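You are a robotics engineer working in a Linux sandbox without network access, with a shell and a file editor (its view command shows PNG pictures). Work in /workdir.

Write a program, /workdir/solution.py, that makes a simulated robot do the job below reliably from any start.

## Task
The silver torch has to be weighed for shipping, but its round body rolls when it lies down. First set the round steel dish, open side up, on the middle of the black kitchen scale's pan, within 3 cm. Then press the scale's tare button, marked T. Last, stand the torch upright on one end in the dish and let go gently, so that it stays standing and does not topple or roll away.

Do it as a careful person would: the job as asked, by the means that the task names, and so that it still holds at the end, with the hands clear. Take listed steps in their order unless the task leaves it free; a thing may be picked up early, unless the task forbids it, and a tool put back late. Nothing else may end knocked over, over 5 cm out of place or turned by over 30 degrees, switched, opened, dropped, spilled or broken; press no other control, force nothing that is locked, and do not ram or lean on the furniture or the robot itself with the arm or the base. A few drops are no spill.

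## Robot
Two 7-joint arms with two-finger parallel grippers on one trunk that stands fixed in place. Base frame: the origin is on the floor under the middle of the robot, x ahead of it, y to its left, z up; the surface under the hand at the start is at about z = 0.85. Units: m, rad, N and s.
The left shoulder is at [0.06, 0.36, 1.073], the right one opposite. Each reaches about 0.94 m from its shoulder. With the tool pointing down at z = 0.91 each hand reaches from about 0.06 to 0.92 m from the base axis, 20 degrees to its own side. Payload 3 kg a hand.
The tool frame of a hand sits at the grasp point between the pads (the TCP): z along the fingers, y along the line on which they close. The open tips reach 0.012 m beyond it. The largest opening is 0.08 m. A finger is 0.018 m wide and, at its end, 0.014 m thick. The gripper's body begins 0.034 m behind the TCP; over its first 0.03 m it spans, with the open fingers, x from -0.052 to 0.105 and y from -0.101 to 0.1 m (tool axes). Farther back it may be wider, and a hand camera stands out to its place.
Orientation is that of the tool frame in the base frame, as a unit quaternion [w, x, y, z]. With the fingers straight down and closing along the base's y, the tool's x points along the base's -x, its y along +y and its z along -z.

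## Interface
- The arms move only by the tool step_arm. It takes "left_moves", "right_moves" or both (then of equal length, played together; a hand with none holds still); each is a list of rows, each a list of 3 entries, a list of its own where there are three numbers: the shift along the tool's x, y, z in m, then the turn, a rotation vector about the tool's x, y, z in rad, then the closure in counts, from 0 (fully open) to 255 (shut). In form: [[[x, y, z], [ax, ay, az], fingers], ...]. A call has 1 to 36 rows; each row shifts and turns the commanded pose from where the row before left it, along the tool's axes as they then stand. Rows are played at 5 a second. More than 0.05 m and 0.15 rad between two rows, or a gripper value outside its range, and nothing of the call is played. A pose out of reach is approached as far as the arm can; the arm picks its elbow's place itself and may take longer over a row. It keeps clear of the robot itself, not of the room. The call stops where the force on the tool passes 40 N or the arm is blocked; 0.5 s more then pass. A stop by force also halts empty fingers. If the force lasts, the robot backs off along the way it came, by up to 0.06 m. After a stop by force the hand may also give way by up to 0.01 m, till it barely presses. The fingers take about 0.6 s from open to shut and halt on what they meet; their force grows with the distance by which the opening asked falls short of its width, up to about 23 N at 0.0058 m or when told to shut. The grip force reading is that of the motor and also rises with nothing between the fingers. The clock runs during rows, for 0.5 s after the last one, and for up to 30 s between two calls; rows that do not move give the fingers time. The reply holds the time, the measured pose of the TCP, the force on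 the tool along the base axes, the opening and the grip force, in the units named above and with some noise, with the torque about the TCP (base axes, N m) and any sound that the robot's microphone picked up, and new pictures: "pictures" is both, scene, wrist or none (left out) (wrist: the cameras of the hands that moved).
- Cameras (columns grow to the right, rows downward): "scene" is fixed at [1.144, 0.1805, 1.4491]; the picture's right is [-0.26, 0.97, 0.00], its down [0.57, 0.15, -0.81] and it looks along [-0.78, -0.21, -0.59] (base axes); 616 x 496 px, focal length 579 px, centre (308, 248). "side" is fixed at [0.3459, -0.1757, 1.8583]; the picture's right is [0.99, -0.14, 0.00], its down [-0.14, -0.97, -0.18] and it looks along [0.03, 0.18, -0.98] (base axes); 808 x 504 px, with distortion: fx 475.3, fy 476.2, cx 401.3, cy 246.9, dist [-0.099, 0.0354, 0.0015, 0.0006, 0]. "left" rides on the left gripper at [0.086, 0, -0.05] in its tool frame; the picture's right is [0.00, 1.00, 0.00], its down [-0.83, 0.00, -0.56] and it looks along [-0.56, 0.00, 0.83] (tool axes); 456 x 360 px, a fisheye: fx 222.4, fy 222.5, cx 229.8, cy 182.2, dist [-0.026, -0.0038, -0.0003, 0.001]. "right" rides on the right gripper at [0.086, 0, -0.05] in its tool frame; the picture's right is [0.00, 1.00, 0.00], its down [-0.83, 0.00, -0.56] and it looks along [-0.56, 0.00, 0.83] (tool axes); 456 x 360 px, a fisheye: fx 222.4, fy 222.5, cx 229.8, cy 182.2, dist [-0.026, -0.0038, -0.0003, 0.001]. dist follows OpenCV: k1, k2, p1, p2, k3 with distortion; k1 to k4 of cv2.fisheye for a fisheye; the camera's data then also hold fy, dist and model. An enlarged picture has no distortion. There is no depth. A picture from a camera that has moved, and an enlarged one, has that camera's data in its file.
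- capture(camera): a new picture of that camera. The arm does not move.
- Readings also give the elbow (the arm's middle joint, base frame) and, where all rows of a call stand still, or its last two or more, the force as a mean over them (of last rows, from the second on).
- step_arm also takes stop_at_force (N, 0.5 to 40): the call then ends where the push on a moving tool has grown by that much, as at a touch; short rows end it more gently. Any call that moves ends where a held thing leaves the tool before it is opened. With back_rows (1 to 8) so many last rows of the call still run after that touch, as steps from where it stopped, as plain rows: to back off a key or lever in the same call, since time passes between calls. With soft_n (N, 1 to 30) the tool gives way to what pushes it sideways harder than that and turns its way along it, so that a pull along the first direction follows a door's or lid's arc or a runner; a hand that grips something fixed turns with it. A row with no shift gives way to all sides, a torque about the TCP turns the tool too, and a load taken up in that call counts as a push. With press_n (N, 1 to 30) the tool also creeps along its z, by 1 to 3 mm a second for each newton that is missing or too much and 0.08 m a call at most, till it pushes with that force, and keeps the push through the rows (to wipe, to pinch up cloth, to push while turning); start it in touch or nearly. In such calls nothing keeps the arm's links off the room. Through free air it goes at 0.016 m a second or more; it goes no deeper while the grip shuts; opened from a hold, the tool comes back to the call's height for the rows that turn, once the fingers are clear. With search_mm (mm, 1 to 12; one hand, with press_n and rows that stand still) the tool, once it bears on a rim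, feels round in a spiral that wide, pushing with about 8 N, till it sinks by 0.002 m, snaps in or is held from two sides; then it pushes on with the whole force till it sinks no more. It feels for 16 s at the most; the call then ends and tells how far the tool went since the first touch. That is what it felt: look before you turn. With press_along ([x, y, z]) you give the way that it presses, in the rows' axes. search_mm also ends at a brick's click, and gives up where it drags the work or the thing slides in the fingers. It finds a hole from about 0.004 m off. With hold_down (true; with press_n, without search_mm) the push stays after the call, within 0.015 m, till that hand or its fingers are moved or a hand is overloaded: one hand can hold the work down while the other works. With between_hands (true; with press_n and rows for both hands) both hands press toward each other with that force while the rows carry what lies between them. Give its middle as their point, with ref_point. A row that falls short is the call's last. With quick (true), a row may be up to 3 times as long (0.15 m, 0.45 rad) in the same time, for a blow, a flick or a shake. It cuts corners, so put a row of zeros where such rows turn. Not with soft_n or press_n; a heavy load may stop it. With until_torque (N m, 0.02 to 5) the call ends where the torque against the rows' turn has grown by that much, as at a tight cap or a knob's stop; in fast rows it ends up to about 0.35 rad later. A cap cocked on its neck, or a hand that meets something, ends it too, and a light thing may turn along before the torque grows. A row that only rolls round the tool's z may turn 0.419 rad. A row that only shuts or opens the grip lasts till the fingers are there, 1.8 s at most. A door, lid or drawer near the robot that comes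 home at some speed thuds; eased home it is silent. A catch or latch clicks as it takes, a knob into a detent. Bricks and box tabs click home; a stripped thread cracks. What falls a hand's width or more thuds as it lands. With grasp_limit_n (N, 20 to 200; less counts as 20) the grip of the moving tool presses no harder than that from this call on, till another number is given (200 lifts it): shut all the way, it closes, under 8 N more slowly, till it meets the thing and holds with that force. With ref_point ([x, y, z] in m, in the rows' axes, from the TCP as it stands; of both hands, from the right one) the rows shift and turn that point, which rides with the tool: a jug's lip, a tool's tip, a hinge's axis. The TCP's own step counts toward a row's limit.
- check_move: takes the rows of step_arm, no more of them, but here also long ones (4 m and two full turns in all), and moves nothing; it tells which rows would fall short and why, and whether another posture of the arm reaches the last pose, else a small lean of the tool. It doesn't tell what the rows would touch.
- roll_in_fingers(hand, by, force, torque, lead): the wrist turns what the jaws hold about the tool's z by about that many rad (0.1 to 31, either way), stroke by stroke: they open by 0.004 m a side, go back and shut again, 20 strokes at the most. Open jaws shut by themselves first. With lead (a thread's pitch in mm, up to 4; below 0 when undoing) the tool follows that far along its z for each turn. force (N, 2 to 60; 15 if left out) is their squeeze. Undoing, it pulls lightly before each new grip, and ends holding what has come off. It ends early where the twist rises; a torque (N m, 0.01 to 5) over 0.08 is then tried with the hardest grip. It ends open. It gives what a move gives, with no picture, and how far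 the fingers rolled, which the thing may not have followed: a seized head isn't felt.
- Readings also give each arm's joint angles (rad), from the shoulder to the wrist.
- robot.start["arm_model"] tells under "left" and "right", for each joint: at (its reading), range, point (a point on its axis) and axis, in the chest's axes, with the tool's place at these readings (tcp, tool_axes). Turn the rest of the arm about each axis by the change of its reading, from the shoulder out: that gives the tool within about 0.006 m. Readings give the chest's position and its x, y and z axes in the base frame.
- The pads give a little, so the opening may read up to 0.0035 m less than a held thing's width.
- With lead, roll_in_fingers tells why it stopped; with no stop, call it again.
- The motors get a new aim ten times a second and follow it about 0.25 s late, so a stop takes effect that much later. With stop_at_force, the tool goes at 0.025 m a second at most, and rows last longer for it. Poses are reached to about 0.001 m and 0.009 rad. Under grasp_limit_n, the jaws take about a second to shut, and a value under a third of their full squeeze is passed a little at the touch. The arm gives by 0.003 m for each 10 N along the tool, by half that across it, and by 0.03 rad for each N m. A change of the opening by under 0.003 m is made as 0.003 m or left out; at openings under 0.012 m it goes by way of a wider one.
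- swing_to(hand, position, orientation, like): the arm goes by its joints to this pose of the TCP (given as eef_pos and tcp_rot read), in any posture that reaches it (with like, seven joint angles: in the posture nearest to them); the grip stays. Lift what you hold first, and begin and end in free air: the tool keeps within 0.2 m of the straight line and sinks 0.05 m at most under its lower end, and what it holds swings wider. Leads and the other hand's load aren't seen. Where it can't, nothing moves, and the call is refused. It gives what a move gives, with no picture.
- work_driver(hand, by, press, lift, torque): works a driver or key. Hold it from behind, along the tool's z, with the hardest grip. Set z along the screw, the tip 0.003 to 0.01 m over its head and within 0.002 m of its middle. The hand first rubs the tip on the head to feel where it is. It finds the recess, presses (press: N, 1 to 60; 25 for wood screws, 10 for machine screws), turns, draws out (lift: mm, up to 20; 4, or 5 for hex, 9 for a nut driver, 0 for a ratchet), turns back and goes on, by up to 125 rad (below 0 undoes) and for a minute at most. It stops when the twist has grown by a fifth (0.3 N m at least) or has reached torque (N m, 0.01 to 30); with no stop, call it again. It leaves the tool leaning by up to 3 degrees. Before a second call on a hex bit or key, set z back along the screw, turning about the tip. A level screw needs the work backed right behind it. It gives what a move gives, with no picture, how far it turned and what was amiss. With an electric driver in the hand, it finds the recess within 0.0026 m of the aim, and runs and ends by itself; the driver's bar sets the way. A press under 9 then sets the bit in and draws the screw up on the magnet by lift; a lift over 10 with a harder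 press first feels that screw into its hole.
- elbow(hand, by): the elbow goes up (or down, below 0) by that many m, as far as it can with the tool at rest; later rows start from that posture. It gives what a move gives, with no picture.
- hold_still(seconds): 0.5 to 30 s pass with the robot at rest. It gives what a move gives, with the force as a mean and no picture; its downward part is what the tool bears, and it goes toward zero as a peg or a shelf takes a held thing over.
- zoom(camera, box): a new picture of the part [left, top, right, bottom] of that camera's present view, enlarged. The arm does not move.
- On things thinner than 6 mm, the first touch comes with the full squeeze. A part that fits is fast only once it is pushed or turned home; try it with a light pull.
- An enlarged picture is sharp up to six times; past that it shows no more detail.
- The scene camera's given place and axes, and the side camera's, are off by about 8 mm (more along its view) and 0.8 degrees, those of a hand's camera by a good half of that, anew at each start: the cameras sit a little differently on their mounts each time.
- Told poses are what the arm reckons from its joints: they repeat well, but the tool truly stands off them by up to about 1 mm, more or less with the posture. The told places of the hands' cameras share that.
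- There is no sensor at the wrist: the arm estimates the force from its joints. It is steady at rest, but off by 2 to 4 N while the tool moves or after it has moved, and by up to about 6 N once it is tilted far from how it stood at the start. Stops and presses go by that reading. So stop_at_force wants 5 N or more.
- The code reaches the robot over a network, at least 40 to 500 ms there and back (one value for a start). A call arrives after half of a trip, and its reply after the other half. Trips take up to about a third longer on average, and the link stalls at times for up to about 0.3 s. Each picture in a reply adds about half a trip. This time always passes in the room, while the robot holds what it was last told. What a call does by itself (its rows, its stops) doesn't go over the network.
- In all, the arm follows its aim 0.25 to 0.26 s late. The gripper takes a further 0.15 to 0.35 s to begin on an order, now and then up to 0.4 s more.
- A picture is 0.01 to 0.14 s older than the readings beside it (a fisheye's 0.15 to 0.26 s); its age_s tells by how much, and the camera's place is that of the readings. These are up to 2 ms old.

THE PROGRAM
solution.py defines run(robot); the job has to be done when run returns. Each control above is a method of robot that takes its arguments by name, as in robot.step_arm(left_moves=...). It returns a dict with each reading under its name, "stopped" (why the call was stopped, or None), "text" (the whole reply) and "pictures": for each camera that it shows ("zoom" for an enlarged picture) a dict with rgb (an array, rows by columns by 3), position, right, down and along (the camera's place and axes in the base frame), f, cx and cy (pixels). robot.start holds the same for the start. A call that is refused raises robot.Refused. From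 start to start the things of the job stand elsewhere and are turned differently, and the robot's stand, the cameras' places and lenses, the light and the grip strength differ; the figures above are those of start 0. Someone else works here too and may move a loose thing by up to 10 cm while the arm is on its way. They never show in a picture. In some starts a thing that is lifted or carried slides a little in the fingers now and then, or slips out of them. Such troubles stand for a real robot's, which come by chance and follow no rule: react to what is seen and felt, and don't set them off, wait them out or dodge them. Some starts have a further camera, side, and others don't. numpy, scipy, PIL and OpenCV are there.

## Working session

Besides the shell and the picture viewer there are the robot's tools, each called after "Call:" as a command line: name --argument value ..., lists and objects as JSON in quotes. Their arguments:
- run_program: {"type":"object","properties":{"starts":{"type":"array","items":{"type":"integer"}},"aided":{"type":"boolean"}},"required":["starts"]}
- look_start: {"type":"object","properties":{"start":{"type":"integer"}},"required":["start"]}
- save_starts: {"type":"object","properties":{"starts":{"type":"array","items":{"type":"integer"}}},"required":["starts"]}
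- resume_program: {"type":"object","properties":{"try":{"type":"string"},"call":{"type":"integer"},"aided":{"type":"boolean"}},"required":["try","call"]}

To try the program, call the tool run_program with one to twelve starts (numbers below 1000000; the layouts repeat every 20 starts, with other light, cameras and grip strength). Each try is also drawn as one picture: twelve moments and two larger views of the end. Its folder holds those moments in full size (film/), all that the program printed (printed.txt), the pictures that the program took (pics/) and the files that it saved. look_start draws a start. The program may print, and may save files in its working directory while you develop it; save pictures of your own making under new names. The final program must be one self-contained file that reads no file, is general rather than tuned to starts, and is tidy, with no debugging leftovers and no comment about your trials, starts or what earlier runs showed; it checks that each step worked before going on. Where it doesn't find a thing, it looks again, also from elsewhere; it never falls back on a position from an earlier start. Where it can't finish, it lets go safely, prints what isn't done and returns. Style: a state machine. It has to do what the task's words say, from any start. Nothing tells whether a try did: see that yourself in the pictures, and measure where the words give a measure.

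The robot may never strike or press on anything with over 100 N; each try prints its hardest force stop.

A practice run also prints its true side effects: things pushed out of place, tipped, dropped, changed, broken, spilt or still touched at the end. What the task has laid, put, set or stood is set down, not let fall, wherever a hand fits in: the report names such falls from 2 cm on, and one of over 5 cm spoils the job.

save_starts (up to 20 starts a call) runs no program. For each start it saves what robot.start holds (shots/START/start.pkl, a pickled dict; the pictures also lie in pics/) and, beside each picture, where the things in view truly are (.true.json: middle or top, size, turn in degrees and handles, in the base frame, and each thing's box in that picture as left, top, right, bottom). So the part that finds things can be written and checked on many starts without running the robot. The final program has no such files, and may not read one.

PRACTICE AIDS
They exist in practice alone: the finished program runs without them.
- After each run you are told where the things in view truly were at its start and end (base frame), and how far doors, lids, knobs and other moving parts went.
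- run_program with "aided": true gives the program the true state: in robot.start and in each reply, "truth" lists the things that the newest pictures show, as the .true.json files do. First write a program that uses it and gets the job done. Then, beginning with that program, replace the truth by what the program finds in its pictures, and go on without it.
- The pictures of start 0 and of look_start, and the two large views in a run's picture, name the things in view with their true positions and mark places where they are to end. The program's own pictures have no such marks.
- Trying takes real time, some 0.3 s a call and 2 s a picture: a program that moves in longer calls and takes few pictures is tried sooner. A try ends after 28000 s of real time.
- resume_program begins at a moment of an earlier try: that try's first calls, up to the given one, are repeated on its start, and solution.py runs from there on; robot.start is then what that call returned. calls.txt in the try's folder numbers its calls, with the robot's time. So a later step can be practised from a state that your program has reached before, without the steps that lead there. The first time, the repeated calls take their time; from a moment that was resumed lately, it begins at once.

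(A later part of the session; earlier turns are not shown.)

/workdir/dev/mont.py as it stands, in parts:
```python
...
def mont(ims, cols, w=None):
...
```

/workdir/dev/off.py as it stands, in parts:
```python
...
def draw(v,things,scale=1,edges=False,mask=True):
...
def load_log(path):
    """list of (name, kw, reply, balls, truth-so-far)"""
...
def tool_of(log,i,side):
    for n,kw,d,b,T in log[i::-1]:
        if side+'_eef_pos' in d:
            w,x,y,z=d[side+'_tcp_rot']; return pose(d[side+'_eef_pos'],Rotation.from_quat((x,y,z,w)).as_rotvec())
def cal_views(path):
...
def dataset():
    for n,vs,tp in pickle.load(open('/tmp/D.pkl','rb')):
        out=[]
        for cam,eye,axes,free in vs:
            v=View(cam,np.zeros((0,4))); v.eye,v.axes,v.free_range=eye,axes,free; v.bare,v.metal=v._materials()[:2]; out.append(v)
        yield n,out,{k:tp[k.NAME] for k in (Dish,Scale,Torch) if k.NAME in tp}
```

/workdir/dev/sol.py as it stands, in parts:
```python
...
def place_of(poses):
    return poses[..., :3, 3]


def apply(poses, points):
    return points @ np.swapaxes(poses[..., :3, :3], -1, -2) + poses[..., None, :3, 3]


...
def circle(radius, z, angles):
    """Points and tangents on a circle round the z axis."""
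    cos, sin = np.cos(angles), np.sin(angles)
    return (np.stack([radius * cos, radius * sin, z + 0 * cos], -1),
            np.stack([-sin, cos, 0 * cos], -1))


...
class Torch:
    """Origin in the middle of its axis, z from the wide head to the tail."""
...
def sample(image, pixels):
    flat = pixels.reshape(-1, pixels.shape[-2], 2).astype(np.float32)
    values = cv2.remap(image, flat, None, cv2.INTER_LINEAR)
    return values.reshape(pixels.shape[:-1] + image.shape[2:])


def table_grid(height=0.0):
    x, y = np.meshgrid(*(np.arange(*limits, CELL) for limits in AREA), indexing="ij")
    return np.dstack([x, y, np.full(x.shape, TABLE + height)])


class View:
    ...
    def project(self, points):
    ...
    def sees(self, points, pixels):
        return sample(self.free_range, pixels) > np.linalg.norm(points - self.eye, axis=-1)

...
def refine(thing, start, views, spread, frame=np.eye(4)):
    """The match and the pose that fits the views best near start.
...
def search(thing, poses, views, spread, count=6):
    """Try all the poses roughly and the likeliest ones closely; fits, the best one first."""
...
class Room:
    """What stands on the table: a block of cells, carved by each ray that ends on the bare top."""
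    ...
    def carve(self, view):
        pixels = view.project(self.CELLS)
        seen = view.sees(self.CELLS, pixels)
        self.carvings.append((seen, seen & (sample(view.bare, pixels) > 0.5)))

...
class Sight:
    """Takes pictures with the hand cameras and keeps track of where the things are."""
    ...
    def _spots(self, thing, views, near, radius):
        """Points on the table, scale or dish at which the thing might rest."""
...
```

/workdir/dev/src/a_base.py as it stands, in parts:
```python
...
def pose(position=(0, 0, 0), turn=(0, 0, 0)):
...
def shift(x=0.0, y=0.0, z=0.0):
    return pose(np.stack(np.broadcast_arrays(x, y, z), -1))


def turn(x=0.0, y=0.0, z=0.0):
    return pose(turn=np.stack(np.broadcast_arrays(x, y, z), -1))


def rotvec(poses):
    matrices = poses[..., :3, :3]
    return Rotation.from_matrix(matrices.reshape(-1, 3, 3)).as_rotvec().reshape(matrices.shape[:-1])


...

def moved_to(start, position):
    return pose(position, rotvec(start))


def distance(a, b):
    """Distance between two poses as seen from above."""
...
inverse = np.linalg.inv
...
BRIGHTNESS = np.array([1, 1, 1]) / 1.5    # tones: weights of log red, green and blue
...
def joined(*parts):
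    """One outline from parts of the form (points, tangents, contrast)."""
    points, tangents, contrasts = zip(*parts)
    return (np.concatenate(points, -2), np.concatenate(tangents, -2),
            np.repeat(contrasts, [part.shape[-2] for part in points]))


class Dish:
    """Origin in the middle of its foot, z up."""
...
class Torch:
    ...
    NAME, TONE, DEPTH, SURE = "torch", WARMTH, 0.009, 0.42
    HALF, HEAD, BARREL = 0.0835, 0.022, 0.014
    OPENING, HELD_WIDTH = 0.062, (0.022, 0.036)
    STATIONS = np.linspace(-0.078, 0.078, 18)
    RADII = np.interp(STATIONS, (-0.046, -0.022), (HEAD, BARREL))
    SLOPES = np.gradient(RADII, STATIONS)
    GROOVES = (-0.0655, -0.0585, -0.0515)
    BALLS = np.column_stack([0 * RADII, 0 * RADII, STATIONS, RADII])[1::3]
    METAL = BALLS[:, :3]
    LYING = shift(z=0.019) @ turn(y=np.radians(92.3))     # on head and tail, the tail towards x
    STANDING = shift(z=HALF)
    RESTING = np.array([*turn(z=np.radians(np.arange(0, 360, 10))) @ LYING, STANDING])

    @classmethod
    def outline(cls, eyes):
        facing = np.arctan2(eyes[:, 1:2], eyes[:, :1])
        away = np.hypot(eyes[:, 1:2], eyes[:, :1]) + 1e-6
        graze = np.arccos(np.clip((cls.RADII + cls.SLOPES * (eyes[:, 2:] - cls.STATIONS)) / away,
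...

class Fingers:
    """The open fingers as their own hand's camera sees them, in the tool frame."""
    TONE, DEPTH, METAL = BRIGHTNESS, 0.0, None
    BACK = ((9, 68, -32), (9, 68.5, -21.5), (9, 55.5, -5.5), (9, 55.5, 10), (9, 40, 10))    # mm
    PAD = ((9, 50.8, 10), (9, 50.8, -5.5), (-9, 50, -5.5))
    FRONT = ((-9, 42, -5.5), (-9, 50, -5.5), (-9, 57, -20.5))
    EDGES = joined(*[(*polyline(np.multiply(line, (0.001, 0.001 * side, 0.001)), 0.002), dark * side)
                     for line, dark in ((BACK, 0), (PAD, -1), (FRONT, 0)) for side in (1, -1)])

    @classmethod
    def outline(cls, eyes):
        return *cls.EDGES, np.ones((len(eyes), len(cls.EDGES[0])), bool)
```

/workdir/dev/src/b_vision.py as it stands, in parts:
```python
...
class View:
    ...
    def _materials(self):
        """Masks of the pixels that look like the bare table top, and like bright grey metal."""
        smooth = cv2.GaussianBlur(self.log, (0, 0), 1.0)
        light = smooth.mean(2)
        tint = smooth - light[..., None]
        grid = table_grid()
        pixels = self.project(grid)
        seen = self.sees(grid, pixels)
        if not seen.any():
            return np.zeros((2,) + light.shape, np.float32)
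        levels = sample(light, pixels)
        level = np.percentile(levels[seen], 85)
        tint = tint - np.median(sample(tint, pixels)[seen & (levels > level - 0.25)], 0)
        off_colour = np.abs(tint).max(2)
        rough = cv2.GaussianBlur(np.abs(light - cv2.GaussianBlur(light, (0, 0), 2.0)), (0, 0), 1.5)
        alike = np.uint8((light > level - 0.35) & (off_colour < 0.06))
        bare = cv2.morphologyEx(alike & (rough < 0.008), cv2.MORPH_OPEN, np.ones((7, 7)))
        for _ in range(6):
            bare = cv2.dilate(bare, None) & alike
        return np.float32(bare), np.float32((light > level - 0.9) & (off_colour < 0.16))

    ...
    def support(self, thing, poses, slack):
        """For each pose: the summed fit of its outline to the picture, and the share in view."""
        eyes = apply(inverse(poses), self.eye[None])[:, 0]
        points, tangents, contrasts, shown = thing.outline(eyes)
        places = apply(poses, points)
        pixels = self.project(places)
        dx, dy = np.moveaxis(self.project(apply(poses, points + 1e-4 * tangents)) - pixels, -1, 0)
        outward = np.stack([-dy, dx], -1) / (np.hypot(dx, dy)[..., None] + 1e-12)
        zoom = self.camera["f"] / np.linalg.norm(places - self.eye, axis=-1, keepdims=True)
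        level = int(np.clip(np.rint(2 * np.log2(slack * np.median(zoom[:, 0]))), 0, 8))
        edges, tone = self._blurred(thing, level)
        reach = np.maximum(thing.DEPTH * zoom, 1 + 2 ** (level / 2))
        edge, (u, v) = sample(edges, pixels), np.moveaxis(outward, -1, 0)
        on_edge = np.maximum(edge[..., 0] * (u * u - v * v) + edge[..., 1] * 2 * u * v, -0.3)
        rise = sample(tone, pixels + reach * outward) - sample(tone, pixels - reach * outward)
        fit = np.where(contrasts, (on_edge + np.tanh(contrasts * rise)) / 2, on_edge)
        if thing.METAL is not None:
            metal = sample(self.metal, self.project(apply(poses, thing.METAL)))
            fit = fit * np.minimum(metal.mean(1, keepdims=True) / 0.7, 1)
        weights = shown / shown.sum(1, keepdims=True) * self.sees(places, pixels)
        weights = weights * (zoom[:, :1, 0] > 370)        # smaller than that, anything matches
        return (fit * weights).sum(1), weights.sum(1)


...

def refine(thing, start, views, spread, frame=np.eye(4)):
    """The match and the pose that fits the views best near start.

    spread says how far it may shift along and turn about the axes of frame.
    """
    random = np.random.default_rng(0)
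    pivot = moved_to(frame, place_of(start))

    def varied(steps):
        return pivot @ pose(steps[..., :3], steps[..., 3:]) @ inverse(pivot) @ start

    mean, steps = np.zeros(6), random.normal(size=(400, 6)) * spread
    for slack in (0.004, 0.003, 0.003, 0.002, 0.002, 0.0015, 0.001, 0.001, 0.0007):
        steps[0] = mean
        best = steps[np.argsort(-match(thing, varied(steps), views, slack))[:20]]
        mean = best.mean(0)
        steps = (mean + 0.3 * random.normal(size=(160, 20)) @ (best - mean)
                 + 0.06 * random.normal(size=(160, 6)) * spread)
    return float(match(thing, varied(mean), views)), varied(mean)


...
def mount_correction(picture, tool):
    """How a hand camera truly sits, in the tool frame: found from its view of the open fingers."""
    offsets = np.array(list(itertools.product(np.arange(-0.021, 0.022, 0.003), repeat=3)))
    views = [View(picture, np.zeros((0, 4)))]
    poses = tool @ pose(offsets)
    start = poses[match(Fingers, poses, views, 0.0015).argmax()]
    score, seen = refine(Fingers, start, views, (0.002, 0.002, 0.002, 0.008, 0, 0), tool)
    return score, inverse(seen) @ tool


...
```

View /tmp/x.png

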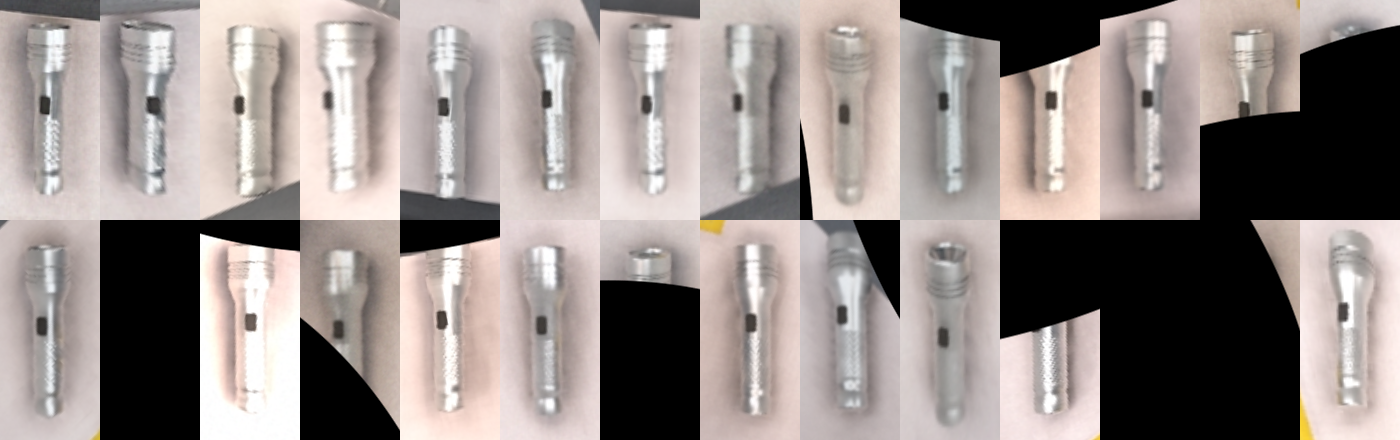

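```bash
cd /workdir; cat > /tmp/a.py <<'E'
import sys; sys.path.insert(0,'/workdir/dev')
from off import *
import sol
S=Sight.__new__(Sight)
def offc(v):
    smooth = cv2.GaussianBlur(v.log, (0, 0), 1.0); light = smooth.mean(2); tint = smooth - light[..., None]
    grid = table_grid(); pixels = v.project(grid); seen = v.sees(grid, pixels)
    levels = sample(light, pixels); level = np.percentile(levels[seen], 85)
    tint = tint - np.median(sample(tint, pixels)[seen & (levels > level - 0.25)], 0)
    return np.abs(tint).max(2).astype(np.float32),(light-level).astype(np.float32)
pts=np.vstack([circle(0.6*Torch.RADII,Torch.STATIONS,np.full(18,a))[0] for a in np.arange(4)*np.pi/2])
F=[]
for n,vs,tp in dataset():
    if len(tp)<3: continue
    S.room=Room(); [S.room.carve(v) for v in vs]; S.places={Scale:tp[Scale],Dish:tp[Dish]}
    spots=S._spots(Torch,vs,None,None); poses=(spots[:,None]@Torch.RESTING).reshape(-1,4,4)
    far=np.linalg.norm(place_of(poses)[:,:2]-place_of(tp[Torch])[:2],axis=1)>0.1
    fits=[refine(Torch,tp[Torch],vs,S.FLAT)]+search(Torch,poses[far],vs,S.FLAT,3)
    O=[offc(v) for v in vs]
    for j,(s,p) in enumerate(fits):
        P=apply(p,pts)[None]; c=[];l=[]
        for v,(o,li) in zip(vs,O):
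            px=v.project(P); ok=v.sees(P,px); c+=list(sample(o,px)[ok]); l+=list(sample(li,px)[ok])
        if len(c): print(n,'TRUE' if j==0 else '    ',round(s,2),place_of(p)[:2],np.percentile(c,[50,75,90,97]).round(2),np.percentile(l,[10,25,50]).round(2))
E
python /tmp/a.py | head -90
```

```text
007_start21 TRUE 0.48 [ 0.408 -0.25 ] [0.03 0.05 0.05 0.06] [-0.41 -0.25 -0.11]
007_start21      0.39 [0.441 0.63 ] [0.24 0.25 0.28 0.29] [-0.57 -0.5  -0.46]
007_start21      0.33 [0.402 0.457] [0.06 0.19 0.24 0.27] [-0.59 -0.48  0.  ]
007_start21      0.3 [0.368 0.457] [0.04 0.15 0.23 0.26] [-0.59 -0.52 -0.23]
007_start22 TRUE 0.46 [ 0.457 -0.025] [0.02 0.04 0.05 0.05] [-0.39 -0.32 -0.23]
007_start22      0.43 [0.449 0.589] [0.22 0.27 0.29 0.29] [-0.59 -0.57 -0.43]
007_start22      0.41 [0.505 0.583] [0.22 0.27 0.29 0.3 ] [-0.59 -0.57 -0.46]
007_start22      0.38 [0.418 0.593] [0.2  0.26 0.28 0.29] [-0.58 -0.54 -0.38]
007_start25 TRUE 0.42 [ 0.399 -0.073] [0.02 0.03 0.04 0.05] [-0.41 -0.32 -0.19]
007_start25      0.4 [0.464 0.633] [0.22 0.26 0.27 0.28] [-0.52 -0.49 -0.41]
007_start25      0.34 [0.384 0.641] [0.22 0.25 0.26 0.27] [-0.53 -0.5  -0.41]
007_start25      0.3 [0.369 0.46 ] [0.04 0.15 0.24 0.25] [-0.58 -0.53 -0.24]
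007_start28 TRUE 0.41 [0.46  0.006] [0.02 0.04 0.05 0.05] [-0.47 -0.38 -0.23]
007_start28      0.44 [0.451 0.584] [0.22 0.27 0.29 0.29] [-0.56 -0.53 -0.38]
007_start28      0.41 [0.482 0.581] [0.24 0.28 0.29 0.29] [-0.56 -0.54 -0.47]
007_start28      0.35 [ 0.675 -0.051] [0.02 0.24 0.32 0.38] [-0.77 -0.65 -0.12]
007_start32 TRUE 0.41 [ 0.393 -0.239] [0.03 0.03 0.04 0.04] [-0.29 -0.26 -0.16]
007_start32      0.3 [0.375 0.55 ] [0.04 0.04 0.17 0.25] [-0.27 -0.02  0.02]
007_start32      0.29 [0.4  0.47] [0.05 0.16 0.26 0.27] [-0.55 -0.35  0.02]
007_start32      0.27 [0.383 0.475] [0.04 0.17 0.27 0.28] [-0.58 -0.39 -0.  ]
007_start37 TRUE 0.49 [ 0.336 -0.341] [0.03 0.04 0.04 0.04] [-0.34 -0.25 -0.19]
007_start37      0.41 [0.412 0.536] [0.23 0.28 0.3  0.31] [-0.61 -0.57 -0.44]
007_start37      0.35 [0.353 0.378] [0.05 0.19 0.29 0.31] [-0.65 -0.35 -0.  ]
007_start37      0.34 [0.325 0.475] [0.04 0.05 0.23 0.29] [-0.54 -0.06  0.01]
008_start41 TRUE 0.43 [ 0.407 -0.247] [0.03 0.04 0.07 0.08] [-0.34 -0.23 -0.14]
008_start41      0.48 [0.451 0.626] [0.17 0.2  0.21 0.21] [-0.51 -0.5  -0.42]
008_start41      0.45 [0.419 0.629] [0.16 0.2  0.21 0.24] [-0.5  -0.48 -0.38]
008_start41      0.34 [0.372 0.639] [0.12 0.19 0.2  0.21] [-0.52 -0.49 -0.33]
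008_start45 TRUE 0.38 [ 0.4  -0.07] [0.02 0.03 0.03 0.04] [-0.44 -0.33 -0.2 ]
008_start45      0.4 [0.398 0.641] [0.21 0.25 0.26 0.27] [-0.53 -0.5  -0.39]
008_start45      0.36 [0.368 0.646] [0.19 0.24 0.26 0.27] [-0.58 -0.53 -0.36]
008_start45      0.28 [0.403 0.338] [0.02 0.03 0.04 0.04] [-0.81 -0.42 -0.25]
s0 TRUE 0.53 [ 0.409 -0.293] [0.01 0.02 0.02 0.03] [-0.45 -0.34 -0.29]
s0      0.35 [0.432 0.631] [0.25 0.28 0.28 0.29] [-0.57 -0.54 -0.48]
s0      0.33 [0.457 0.628] [0.24 0.26 0.28 0.29] [-0.55 -0.52 -0.47]
s0      0.32 [0.47  0.622] [0.13 0.22 0.26 0.29] [-0.52 -0.43 -0.16]
s1 TRUE 0.45 [ 0.404 -0.247] [0.03 0.04 0.04 0.04] [-0.34 -0.26 -0.06]
s1      0.43 [0.471 0.633] [0.21 0.27 0.29 0.29] [-0.57 -0.53 -0.36]
s1      0.37 [0.497 0.631] [0.19 0.26 0.29 0.29] [-0.57 -0.5  -0.33]
s1      0.34 [ 0.882 -0.066] [0.01 0.02 0.06 0.24] [-1.54 -1.   -0.57]
s2 TRUE 0.63 [ 0.457 -0.024] [0.02 0.05 0.06 0.08] [-0.31 -0.26 -0.21]
s2      0.39 [0.481 0.592] [0.24 0.28 0.29 0.32] [-0.6  -0.58 -0.47]
s2      0.37 [0.495 0.589] [0.23 0.26 0.29 0.31] [-0.6  -0.55 -0.46]
s2      0.36 [0.514 0.588] [0.21 0.25 0.28 0.31] [-0.57 -0.51 -0.4 ]
s3 TRUE 0.44 [ 0.44 -0.11] [0.03 0.03 0.04 0.05] [-0.41 -0.31 -0.22]
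s3      0.39 [0.499 0.579] [0.06 0.2  0.27 0.29] [-0.52 -0.38 -0.15]
s3      0.37 [0.5   0.579] [0.04 0.24 0.28 0.29] [-0.57 -0.45 -0.18]
s3      0.34 [0.486 0.49 ] [0.04 0.05 0.17 0.26] [-0.32 -0.03  0.04]
s4 TRUE 0.28 [ 0.508 -0.164] [0.03 0.03 0.04 0.39] [-0.4  -0.33 -0.23]
s4      0.47 [0.501 0.629] [0.23 0.26 0.27 0.29] [-0.57 -0.53 -0.46]
s4      0.47 [0.459 0.636] [0.2  0.27 0.28 0.29] [-0.57 -0.56 -0.41]
s4      0.47 [0.477 0.634] [0.22 0.27 0.28 0.29] [-0.57 -0.55 -0.44]
s5 TRUE 0.41 [ 0.395 -0.078] [0.01 0.04 0.05 0.05] [-0.57 -0.36 -0.31]
s5      0.43 [0.399 0.639] [0.24 0.29 0.31 0.32] [-0.55 -0.54 -0.39]
s5      0.42 [0.439 0.632] [0.26 0.29 0.3  0.33] [-0.57 -0.54 -0.47]
s5      0.37 [ 0.885 -0.106] [0.01 0.07 0.16 0.22] [-1.62 -0.95 -0.7 ]
s6 TRUE 0.45 [ 0.475 -0.303] [0.02 0.03 0.04 0.04] [-0.48 -0.39 -0.28]
s6      0.57 [0.478 0.588] [0.23 0.27 0.28 0.29] [-0.6  -0.58 -0.5 ]
s6      0.49 [0.511 0.585] [0.22 0.27 0.28 0.29] [-0.6  -0.59 -0.47]
s6      0.32 [0.437 0.522] [0.04 0.04 0.23 0.29] [-0.52 -0.05  0.01]
s7 TRUE 0.01 [ 0.403 -0.085] [0.03 0.03 0.04 0.04] [-0.05 -0.05 -0.04]
s7      0.4 [0.422 0.592] [0.19 0.28 0.29 0.3 ] [-0.55 -0.54 -0.31]
s7      0.38 [0.425 0.587] [0.19 0.26 0.27 0.28] [-0.54 -0.49 -0.32]
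s7      0.38 [0.447 0.585] [0.17 0.24 0.27 0.29] [-0.54 -0.46 -0.3 ]
s8 TRUE 0.49 [0.461 0.006] [0.02 0.04 0.09 0.09] [-0.37 -0.32 -0.06]
s8      0.43 [0.495 0.584] [0.24 0.27 0.29 0.3 ] [-0.52 -0.5  -0.4 ]
s8      0.4 [0.431 0.592] [0.18 0.26 0.28 0.29] [-0.5  -0.47 -0.32]
s8      0.29 [0.428 0.297] [0.06 0.06 0.06 0.06] [-0.32 -0.01  0.09]
s9 TRUE 0.33 [ 0.4   -0.143] [0.02 0.03 0.04 0.04] [-0.48 -0.34 -0.27]
s9      0.35 [0.485 0.491] [0.07 0.07 0.15 0.22] [-0.31 -0.    0.06]
s9      0.31 [0.917 0.035] [0.01 0.03 0.03 0.04] [-0.42 -0.39 -0.06]
s9      0.28 [0.469 0.419] [0.05 0.15 0.28 0.28] [-0.63 -0.28 -0.  ]
s10 TRUE 0.49 [ 0.397 -0.148] [0.03 0.05 0.05 0.05] [-0.39 -0.23 -0.16]
s10      0.46 [0.424 0.589] [0.23 0.26 0.28 0.29] [-0.57 -0.53 -0.47]
s10      0.45 [0.455 0.585] [0.22 0.26 0.28 0.29] [-0.57 -0.54 -0.43]
s10      0.37 [ 0.869 -0.141] [0.02 0.05 0.09 0.24] [-1.58 -1.04 -0.65]
s11 TRUE 0.39 [ 0.435 -0.208] [0.02 0.03 0.03 0.03] [-0.47 -0.37 -0.32]
s11      0.36 [0.666 0.437] [0.04 0.04 0.04 0.04] [-0.44 -0.33 -0.26]
s11      0.35 [0.409 0.474] [0.04 0.2  0.23 0.25] [-0.5  -0.38  0.01]
s11      0.34 [0.493 0.627] [0.05 0.19 0.24 0.27] [-0.5  -0.39 -0.16]
s12 TRUE 0.16 [ 0.392 -0.242] [0.01 0.02 0.02 0.03] [-0.45 -0.36 -0.31]
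s12      0.34 [0.407 0.469] [0.07 0.18 0.25 0.26] [-0.6  -0.38 -0.02]
s12      0.34 [0.481 0.538] [0.04 0.04 0.18 0.26] [-0.34 -0.07  0.01]
s12      0.32 [0.472 0.622] [0.14 0.22 0.26 0.29] [-0.6  -0.47 -0.23]
s13 TRUE 0.4 [ 0.461 -0.223] [0.03 0.04 0.04 0.04] [-0.4  -0.32 -0.23]
s13      0.43 [0.497 0.533] [0.18 0.24 0.29 0.3 ] [-0.51 -0.4  -0.31]
s13      0.39 [0.477 0.535] [0.2  0.27 0.29 0.3 ] [-0.51 -0.48 -0.31]
s13      0.39 [0.477 0.535] [0.2  0.27 0.29 0.3 ] [-0.5  -0.49 -0.29]
s14 TRUE 0.55 [ 0.468 -0.281] [0.03 0.03 0.03 0.03] [-0.3  -0.16 -0.08]
s14      0.46 [0.549 0.582] [0.24 0.28 0.31 0.33] [-0.6  -0.55 -0.46]
```

```bash
cd /workdir; cat > /tmp/a.py <<'E'
import sys; sys.path.insert(0,'/workdir/dev')
from off import *
r='/workdir/runs/008_start41'
log=load_log(r)
for i in range(125,145):
    n,kw,d,b,T=log[i]
    print(i,n,len(kw.get('left_moves',[])),kw.get('camera'),d.get('left_eef_pos'),d.get('left_width'),d.get('left_ft_force'),(d.get('stopped') or '')[:30],T['torch']['centre'],T['torch'].get('tilt'))
print(log[130][4]['torch'])
V=[x for x in cal_views(r) if 126<=x[0]<=140]
ims=[]
for i,k,v,T in V:
    H=tool_of(log,i,'left')
    grip=shift(x=-0.001, z=0.027) @ turn(y=-np.pi / 2)@ turn(x=np.pi) @ turn(y=-0.14)
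    ims.append(draw(v,[(Torch,H@inverse(grip))] if len(ims) else [],1,mask=False))
cv2.imwrite('/tmp/x.png',mont(ims,3))
E
python /tmp/a.py
```

```text
125 zoom 0 left None None None  [0.411, -0.248, 0.872] 0
126 swing_to 0 None [0.3999, 0.2496, 1.17] 0.0801 [0.3, 1.8, -0.6]  [0.411, -0.248, 0.872] 0
127 swing_to 0 None [0.4524, -0.24, 1.1504] 0.0801 [-0.5, 1.0, 0.0]  [0.411, -0.248, 0.872] 0
128 step_arm 5 None [0.4529, -0.2414, 0.9771] 0.0801 [-0.2, 0.9, -0.1]  [0.411, -0.248, 0.872] 0
129 capture 0 left None None None  [0.411, -0.248, 0.872] 0
130 step_arm 1 None [0.4527, -0.2414, 0.9769] 0.0621 [0.6, 1.1, -0.4]  [0.411, -0.248, 0.872] 0
131 step_arm 2 None [0.4462, -0.2432, 0.9137] 0.0621 [-0.7, 1.2, 0.1]  [0.411, -0.248, 0.872] 0
132 step_arm 10 None [0.4378, -0.2438, 0.8685] 0.0621 [-0.9, 1.0, 0.3]  [0.411, -0.248, 0.872] 0
133 step_arm 1 None [0.4379, -0.2432, 0.8687] 0.0294 [-0.7, 1.4, 0.2]  [0.411, -0.247, 0.872] 0
134 step_arm 36 None [0.51, 0.3774, 0.9323] 0.0294 [-0.9, 1.2, -3.2]  [0.517, 0.404, 0.93] 10
135 step_arm 18 None [0.5143, 0.3958, 1.0492] 0.0291 [0.1, -1.1, -2.1]  [0.516, 0.392, 1.01] 99
136 capture 0 left None None None  [0.516, 0.393, 1.01] 99
137 step_arm 10 None [0.6764, 0.1725, 1.0361] 0.0294 [-2.0, 0.3, -2.0]  [0.678, 0.169, 0.993] 98
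138 capture 0 left None None None  [0.678, 0.169, 0.993] 98
139 step_arm 1 None [0.6758, 0.1731, 1.0368] 0.0291 [-1.8, -0.1, -2.8]  [0.677, 0.17, 0.994] 98
140 step_arm 7 None [0.6761, 0.1723, 1.0083] 0.0291 [0.6, -1.4, -0.2] stopped in row 7 (left hand):  [0.677, 0.169, 0.965] 98
141 step_arm 36 None [0.5196, 0.3742, 0.9333] 0.0291 [0.3, 2.4, -1.2]  [0.513, 0.417, 0.93] 7
142 step_arm 36 None [0.4331, -0.2428, 0.9307] 0.0294 [-1.1, 1.3, -2.6]  [0.388, -0.249, 0.923] 13
143 step_arm 3 None [0.4377, -0.2441, 0.8888] 0.0294 [0.3, 1.2, -2.2]  [0.392, -0.25, 0.883] 10
144 step_arm 24 None [0.4388, -0.2441, 0.8711] 0.0291 [0.3, 1.6, -1.2] stopped in row 15 (left hand): [0.394, -0.249, 0.873] 3
{'name': 'torch', 'centre': [0.411, -0.248, 0.872], 'size': [0.167, 0.044, 0.044], 'yaw': -174.0, 'tilt': 0, 'foot_top_z': [0.85, 0.894], 'handles': [[0.434, -0.245, 0.868]]}
```

View /tmp/x.png

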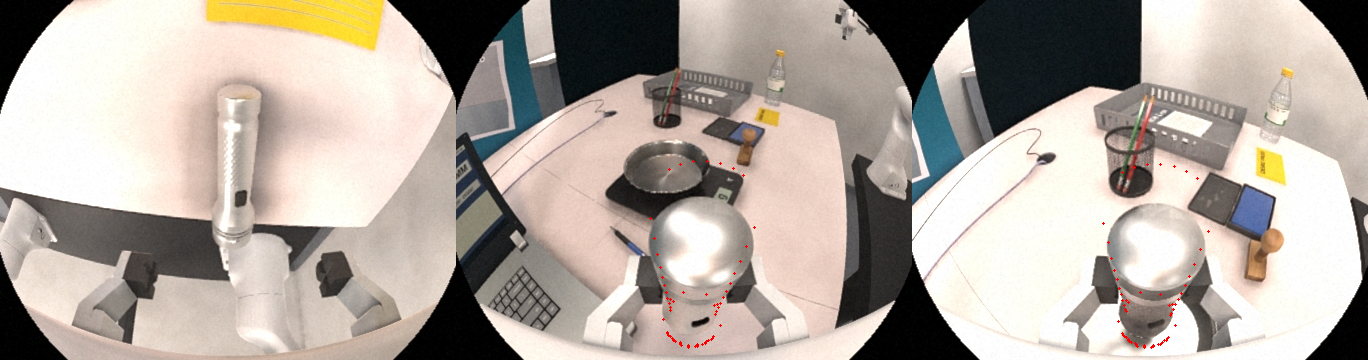

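```bash
cd /workdir; cat >> dev/off.py <<'E'
def torch_truth(t):
    "exact pose from yaw and tilt; tilt is the head's dip below level, from the pose at rest"
    return shift(*t['centre'])@turn(z=np.radians(t['yaw']+180))@turn(y=np.radians(92.3-t['tilt']))
E
cat > /tmp/a.py <<'E'
import sys; sys.path.insert(0,'/workdir/dev')
from off import *
r='/workdir/runs/008_start41'
log=load_log(r)
V=[x for x in cal_views(r) if 129<=x[0]<=140]
ims=[]
for i,k,v,T in V:
    H=tool_of(log,i,'left'); print(T['torch']); t=torch_truth(T['torch']); L=inverse(H)@t; print(place_of(L),L[:3,2])
    im=draw(v,[(Torch,t)],3,mask=False); ims.append(im[200:1080,420:1000])
    if i>129: ims.append(draw(v,[],3,edges=True,mask=False)[200:1080,420:1000])
cv2.imwrite('/tmp/x.png',mont(ims[:4],4,400))
E
python /tmp/a.py
```

```text
{'name': 'torch', 'centre': [0.411, -0.248, 0.872], 'size': [0.167, 0.044, 0.044], 'yaw': -174.0, 'tilt': 0, 'foot_top_z': [0.85, 0.894], 'handles': [[0.434, -0.245, 0.868]]}
[-0.023  0.001  0.111] [ 0.99   0.022 -0.142]
{'name': 'torch', 'centre': [0.516, 0.393, 1.01], 'size': [0.167, 0.044, 0.044], 'yaw': -58.0, 'tilt': 99, 'foot_top_z': [0.924, 1.096], 'handles': [[0.517, 0.392, 1.033]]}
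[-0.038 -0.     0.009] [ 1.    -0.004 -0.022]
{'name': 'torch', 'centre': [0.678, 0.169, 0.993], 'size': [0.167, 0.044, 0.044], 'yaw': -57.0, 'tilt': 98, 'foot_top_z': [0.907, 1.079], 'handles': [[0.679, 0.168, 1.016]]}
[-0.042  0.     0.01 ] [ 0.999 -0.004 -0.039]
```

View /tmp/x.png

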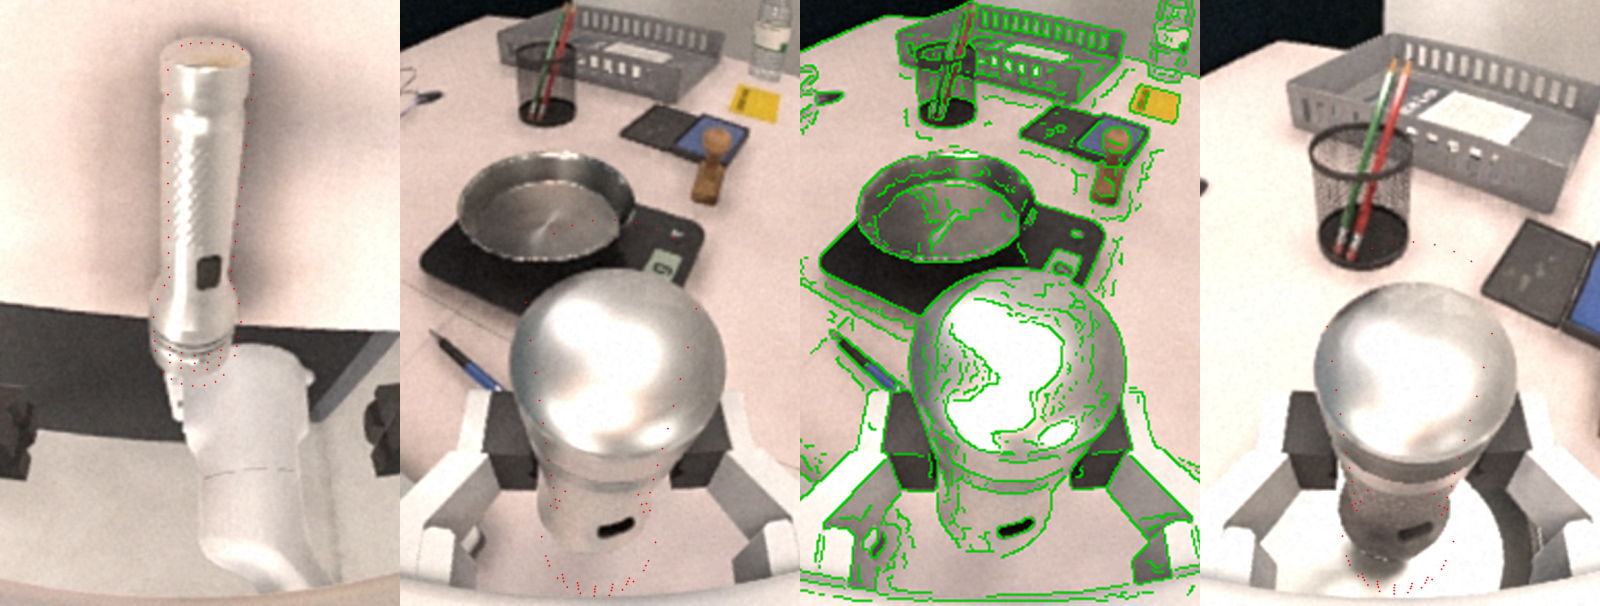

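```bash
cd /workdir; sed -i "s/turn(y=np.radians(92.3-t\['tilt'\]))/turn(y=np.radians(abs(92.3-t['tilt'])))/" dev/off.py
cat > /tmp/a.py <<'E'
import sys; sys.path.insert(0,'/workdir/dev')
from off import *
r='/workdir/runs/008_start41'
log=load_log(r)
V=[x for x in cal_views(r) if 129<=x[0]<=140]
ims=[]
A=np.linspace(0,2*np.pi,60)
for i,k,v,T in V:
    H=tool_of(log,i,'left'); t=torch_truth(T['torch']); L=inverse(H)@t; print(place_of(L),L[:3,2])
    im=np.ascontiguousarray(draw(v,[],3,mask=False))
    for rad,z,c in ((0.015,0.0835,(0,0,255)),(0.015,0.068,(0,255,0)),(0.022,-0.0835,(255,0,0)),(0.022,-0.046,(255,255,0)),(0.014,-0.022,(255,0,255))):
        for q in v.project(apply(t,circle(rad,z,A)[0])): cv2.circle(im,tuple(np.rint((q+.5)*3-.5).astype(int)),2,c,-1)
    ims.append(im[200:1080,420:1000])
cv2.imwrite('/tmp/x.png',mont(ims,3,500))
E
python /tmp/a.py
```

```text
[-0.023  0.001  0.111] [ 0.99   0.022 -0.142]
[-0.038 -0.     0.009] [ 0.967  0.005 -0.253]
[-0.042  0.     0.01 ] [ 0.972  0.007 -0.235]
```

View /tmp/x.png

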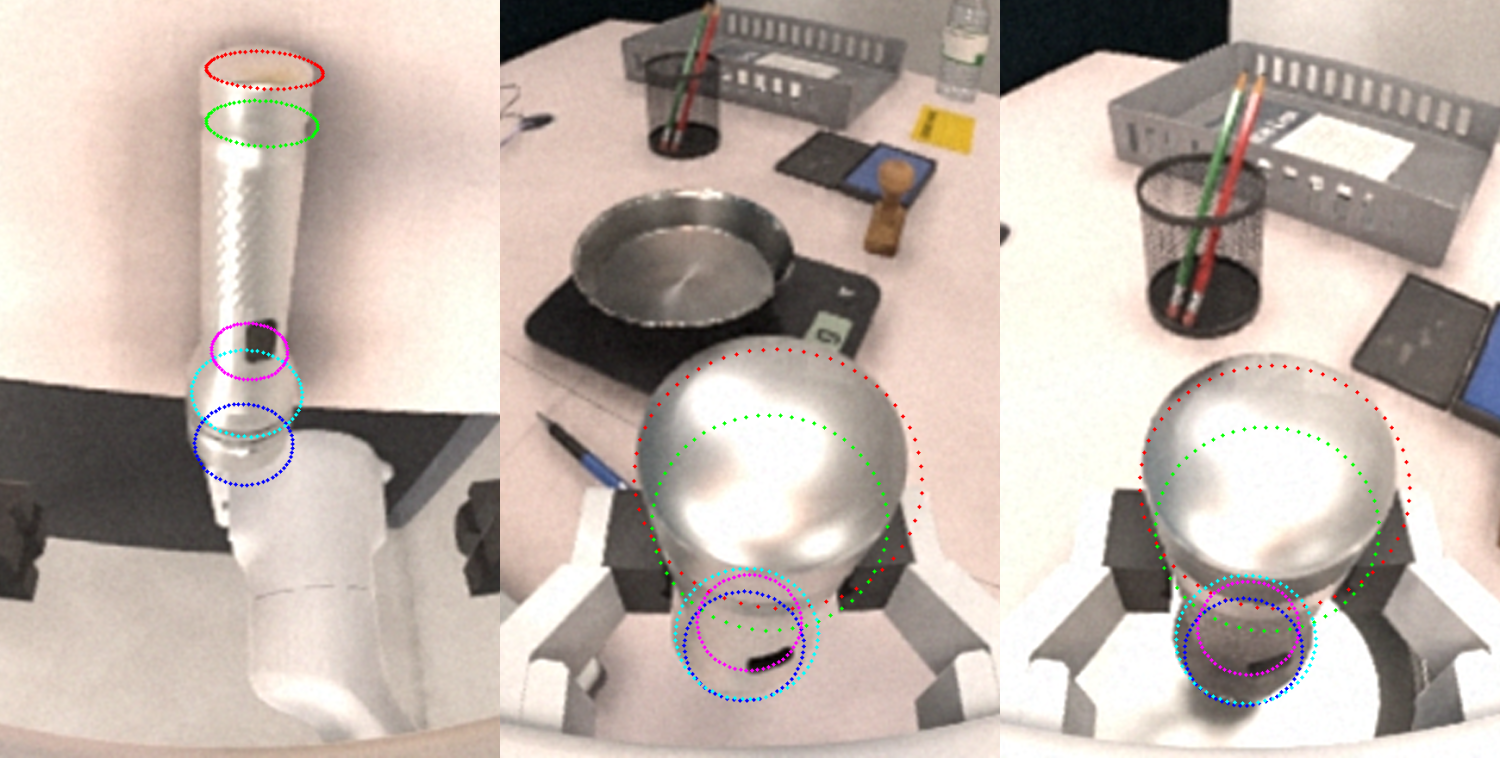

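```bash
cd /workdir/dev; python - <<'E'
import re
def sub(f,a,b):
    s=open(f).read(); assert a in s,(f,a); open(f,'w').write(s.replace(a,b,1))
A='src/a_base.py'; B='src/b_vision.py'; F='src/f_sight.py'; G='src/g_job.py'; P='src/e_plan.py'
sub(A,"    METAL = BALLS[:, :3]\n","    METAL = circle(0.6 * RADII, STATIONS, 2.4 * np.arange(len(STATIONS)))[0]\n")
sub(A,'''class Fingers:
''','''class HeldTorch:
    """The torch across the fingers, which their camera sees nearly end-on; in the torch's frame."""
    TONE, DEPTH, METAL, SURE = BRIGHTNESS, 0.0, None, 0.3
    EDGES = joined((*circle(Torch.BARREL, Torch.HALF, Dish.ROUND), 0),
                   (*circle(Torch.HEAD, -0.046, np.pi + np.linspace(-1.5, 1.5, 14)), 0))

    @classmethod
    def outline(cls, eyes):
        return *cls.EDGES, np.ones((len(eyes), len(cls.EDGES[0])), bool)


class Fingers:
''')
sub(B,"(off_colour < 0.16))","(off_colour < 0.11))")
sub(B,"fit = fit * np.minimum(metal.mean(1, keepdims=True) / 0.7, 1)","fit = fit * np.minimum(metal.mean(1, keepdims=True) / 0.8, 1) ** 3")
sub(B,"def refine(thing, start, views, spread, frame=np.eye(4)):","def refine(thing, start, views, spread, pivot=None):")
sub(B,"spread says how far it may shift along and turn about the axes of frame.","spread says how far it may shift along and turn about the axes of pivot, or the base's.")
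sub(B,"pivot = moved_to(frame, place_of(start))","pivot = pose(place_of(start)) if pivot is None else pivot")
sub(B,"(0.002, 0.002, 0.002, 0.008, 0, 0), tool)","(0.002, 0.002, 0.002, 0.008, 0, 0), start)")
sub(A,'''def moved_to(start, position):
    return pose(position, rotvec(start))


''','')
E
./build.sh; cat > /tmp/a.py <<'E'
import sys; sys.path.insert(0,'/workdir/dev')
from off import *
r='/workdir/runs/008_start41'
log=load_log(r)
V=[x for x in cal_views(r) if 130<=x[0]<=140]
ims=[]
for i,k,v,T in V:
    H=tool_of(log,i,'left'); t=torch_truth(T['torch']); L=inverse(H)@t; print(place_of(L),L[:3,2])
    grip=shift(x=-0.001, z=0.023) @ turn(y=-np.pi / 2)@ turn(x=np.pi) @ turn(y=-0.14)
    s,p=refine(HeldTorch,H@inverse(grip),[v],(0.012,0.001,0.002,0.0,0.1,0.01),H); L=inverse(H)@p; print('  ',s,place_of(L),L[:3,2])
    ims.append(draw(v,[(HeldTorch,p)],3,mask=False)[400:1080,420:1000])
cv2.imwrite('/tmp/x.png',mont(ims,3,500))
S=Sight.__new__(Sight)
for n,vs,tp in dataset():
    if len(tp)<3: continue
    S.room=Room(); [S.room.carve(v) for v in vs]; S.places={Scale:tp[Scale],Dish:tp[Dish]}
    o=n
    for th in (Torch,Dish):
        spots=S._spots(th,vs,None,None); poses=(spots[:,None]@th.RESTING).reshape(-1,4,4)
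        far=np.linalg.norm(place_of(poses)[:,:2]-place_of(tp[th])[:2],axis=1)>0.1
        fits=[refine(th,tp[th],vs,S.FLAT)]+search(th,poses[far],vs,S.FLAT,3)
        o+='   %.2f vs %.2f %s'%(fits[0][0],fits[1][0],place_of(fits[1][1])[:2].round(2))
    print(o)
E
python /tmp/a.py
```

```text
[-0.038 -0.     0.009] [ 0.967  0.005 -0.253]
   0.7623073235129129 [-0.037 -0.001  0.01 ] [ 0.968  0.014 -0.25 ]
[-0.042  0.     0.01 ] [ 0.972  0.007 -0.235]
   0.8823838201442733 [-0.041 -0.     0.012] [ 0.97   0.007 -0.243]
007_start21   0.48 vs 0.31 [0.48 0.54]   0.77 vs 0.21 [0.38 0.56]
007_start22   0.46 vs 0.31 [ 0.66 -0.51]   0.73 vs 0.25 [0.66 0.43]
007_start25   0.42 vs 0.34 [0.37 0.29]   0.74 vs 0.23 [0.62 0.49]
007_start28   0.41 vs 0.30 [ 0.67 -0.26]   0.73 vs 0.25 [0.66 0.42]
007_start32   0.41 vs 0.30 [0.59 0.43]   0.67 vs 0.25 [0.61 0.48]
007_start37   0.49 vs 0.34 [0.32 0.47]   0.76 vs 0.25 [ 0.74 -0.39]
008_start41   0.43 vs 0.32 [ 0.62 -0.24]   0.66 vs 0.20 [0.62 0.47]
008_start45   0.38 vs 0.31 [0.39 0.31]   0.73 vs 0.22 [0.38 0.53]
s0   0.53 vs 0.42 [0.38 0.26]   0.83 vs 0.28 [ 0.81 -0.3 ]
s1   0.45 vs 0.32 [0.41 0.48]   0.66 vs 0.23 [ 0.8  -0.29]
s2   0.58 vs 0.35 [ 0.82 -0.25]   0.71 vs 0.25 [ 0.86 -0.34]
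s3   0.39 vs 0.34 [0.49 0.49]   0.64 vs 0.26 [ 0.82 -0.33]
s4   0.22 vs 0.27 [0.64 0.43]   0.68 vs 0.25 [0.67 0.69]
s5   0.41 vs 0.35 [0.59 0.42]   0.75 vs 0.24 [0.61 0.48]
s6   0.45 vs 0.31 [0.44 0.52]   0.74 vs 0.25 [ 0.85 -0.36]
s7   -0.06 vs 0.42 [0.54 0.38]   0.30 vs 0.25 [0.9  0.46]
s8   0.49 vs 0.35 [0.64 0.38]   0.70 vs 0.30 [0.83 0.47]
s9   0.23 vs 0.35 [0.49 0.49]   0.66 vs 0.23 [0.64 0.29]
s10   0.49 vs 0.37 [0.59 0.38]   0.68 vs 0.22 [ 0.8  -0.33]
s11   0.39 vs 0.36 [0.67 0.44]   0.55 vs 0.25 [ 0.8  -0.29]
s12   0.11 vs 0.34 [0.48 0.54]   0.71 vs 0.24 [0.42 0.51]
s13   0.40 vs 0.36 [ 0.91 -0.39]   0.38 vs 0.24 [ 0.82 -0.38]
s14   0.55 vs 0.32 [0.47 0.52]   0.71 vs 0.22 [0.7  0.43]
s15   0.44 vs 0.39 [ 0.92 -0.38]   0.59 vs 0.24 [ 0.82 -0.38]
s16   0.25 vs 0.33 [ 0.84 -0.09]   0.83 vs 0.24 [0.36 0.56]
s17   0.08 vs 0.36 [ 0.97 -0.3 ]   -0.02 vs 0.27 [0.89 0.5 ]
s18   0.46 vs 0.30 [ 0.55 -0.5 ]   0.82 vs 0.24 [ 0.81 -0.37]
s19   0.51 vs 0.37 [0.38 0.51]   0.69 vs 0.26 [ 0.81 -0.34]
```

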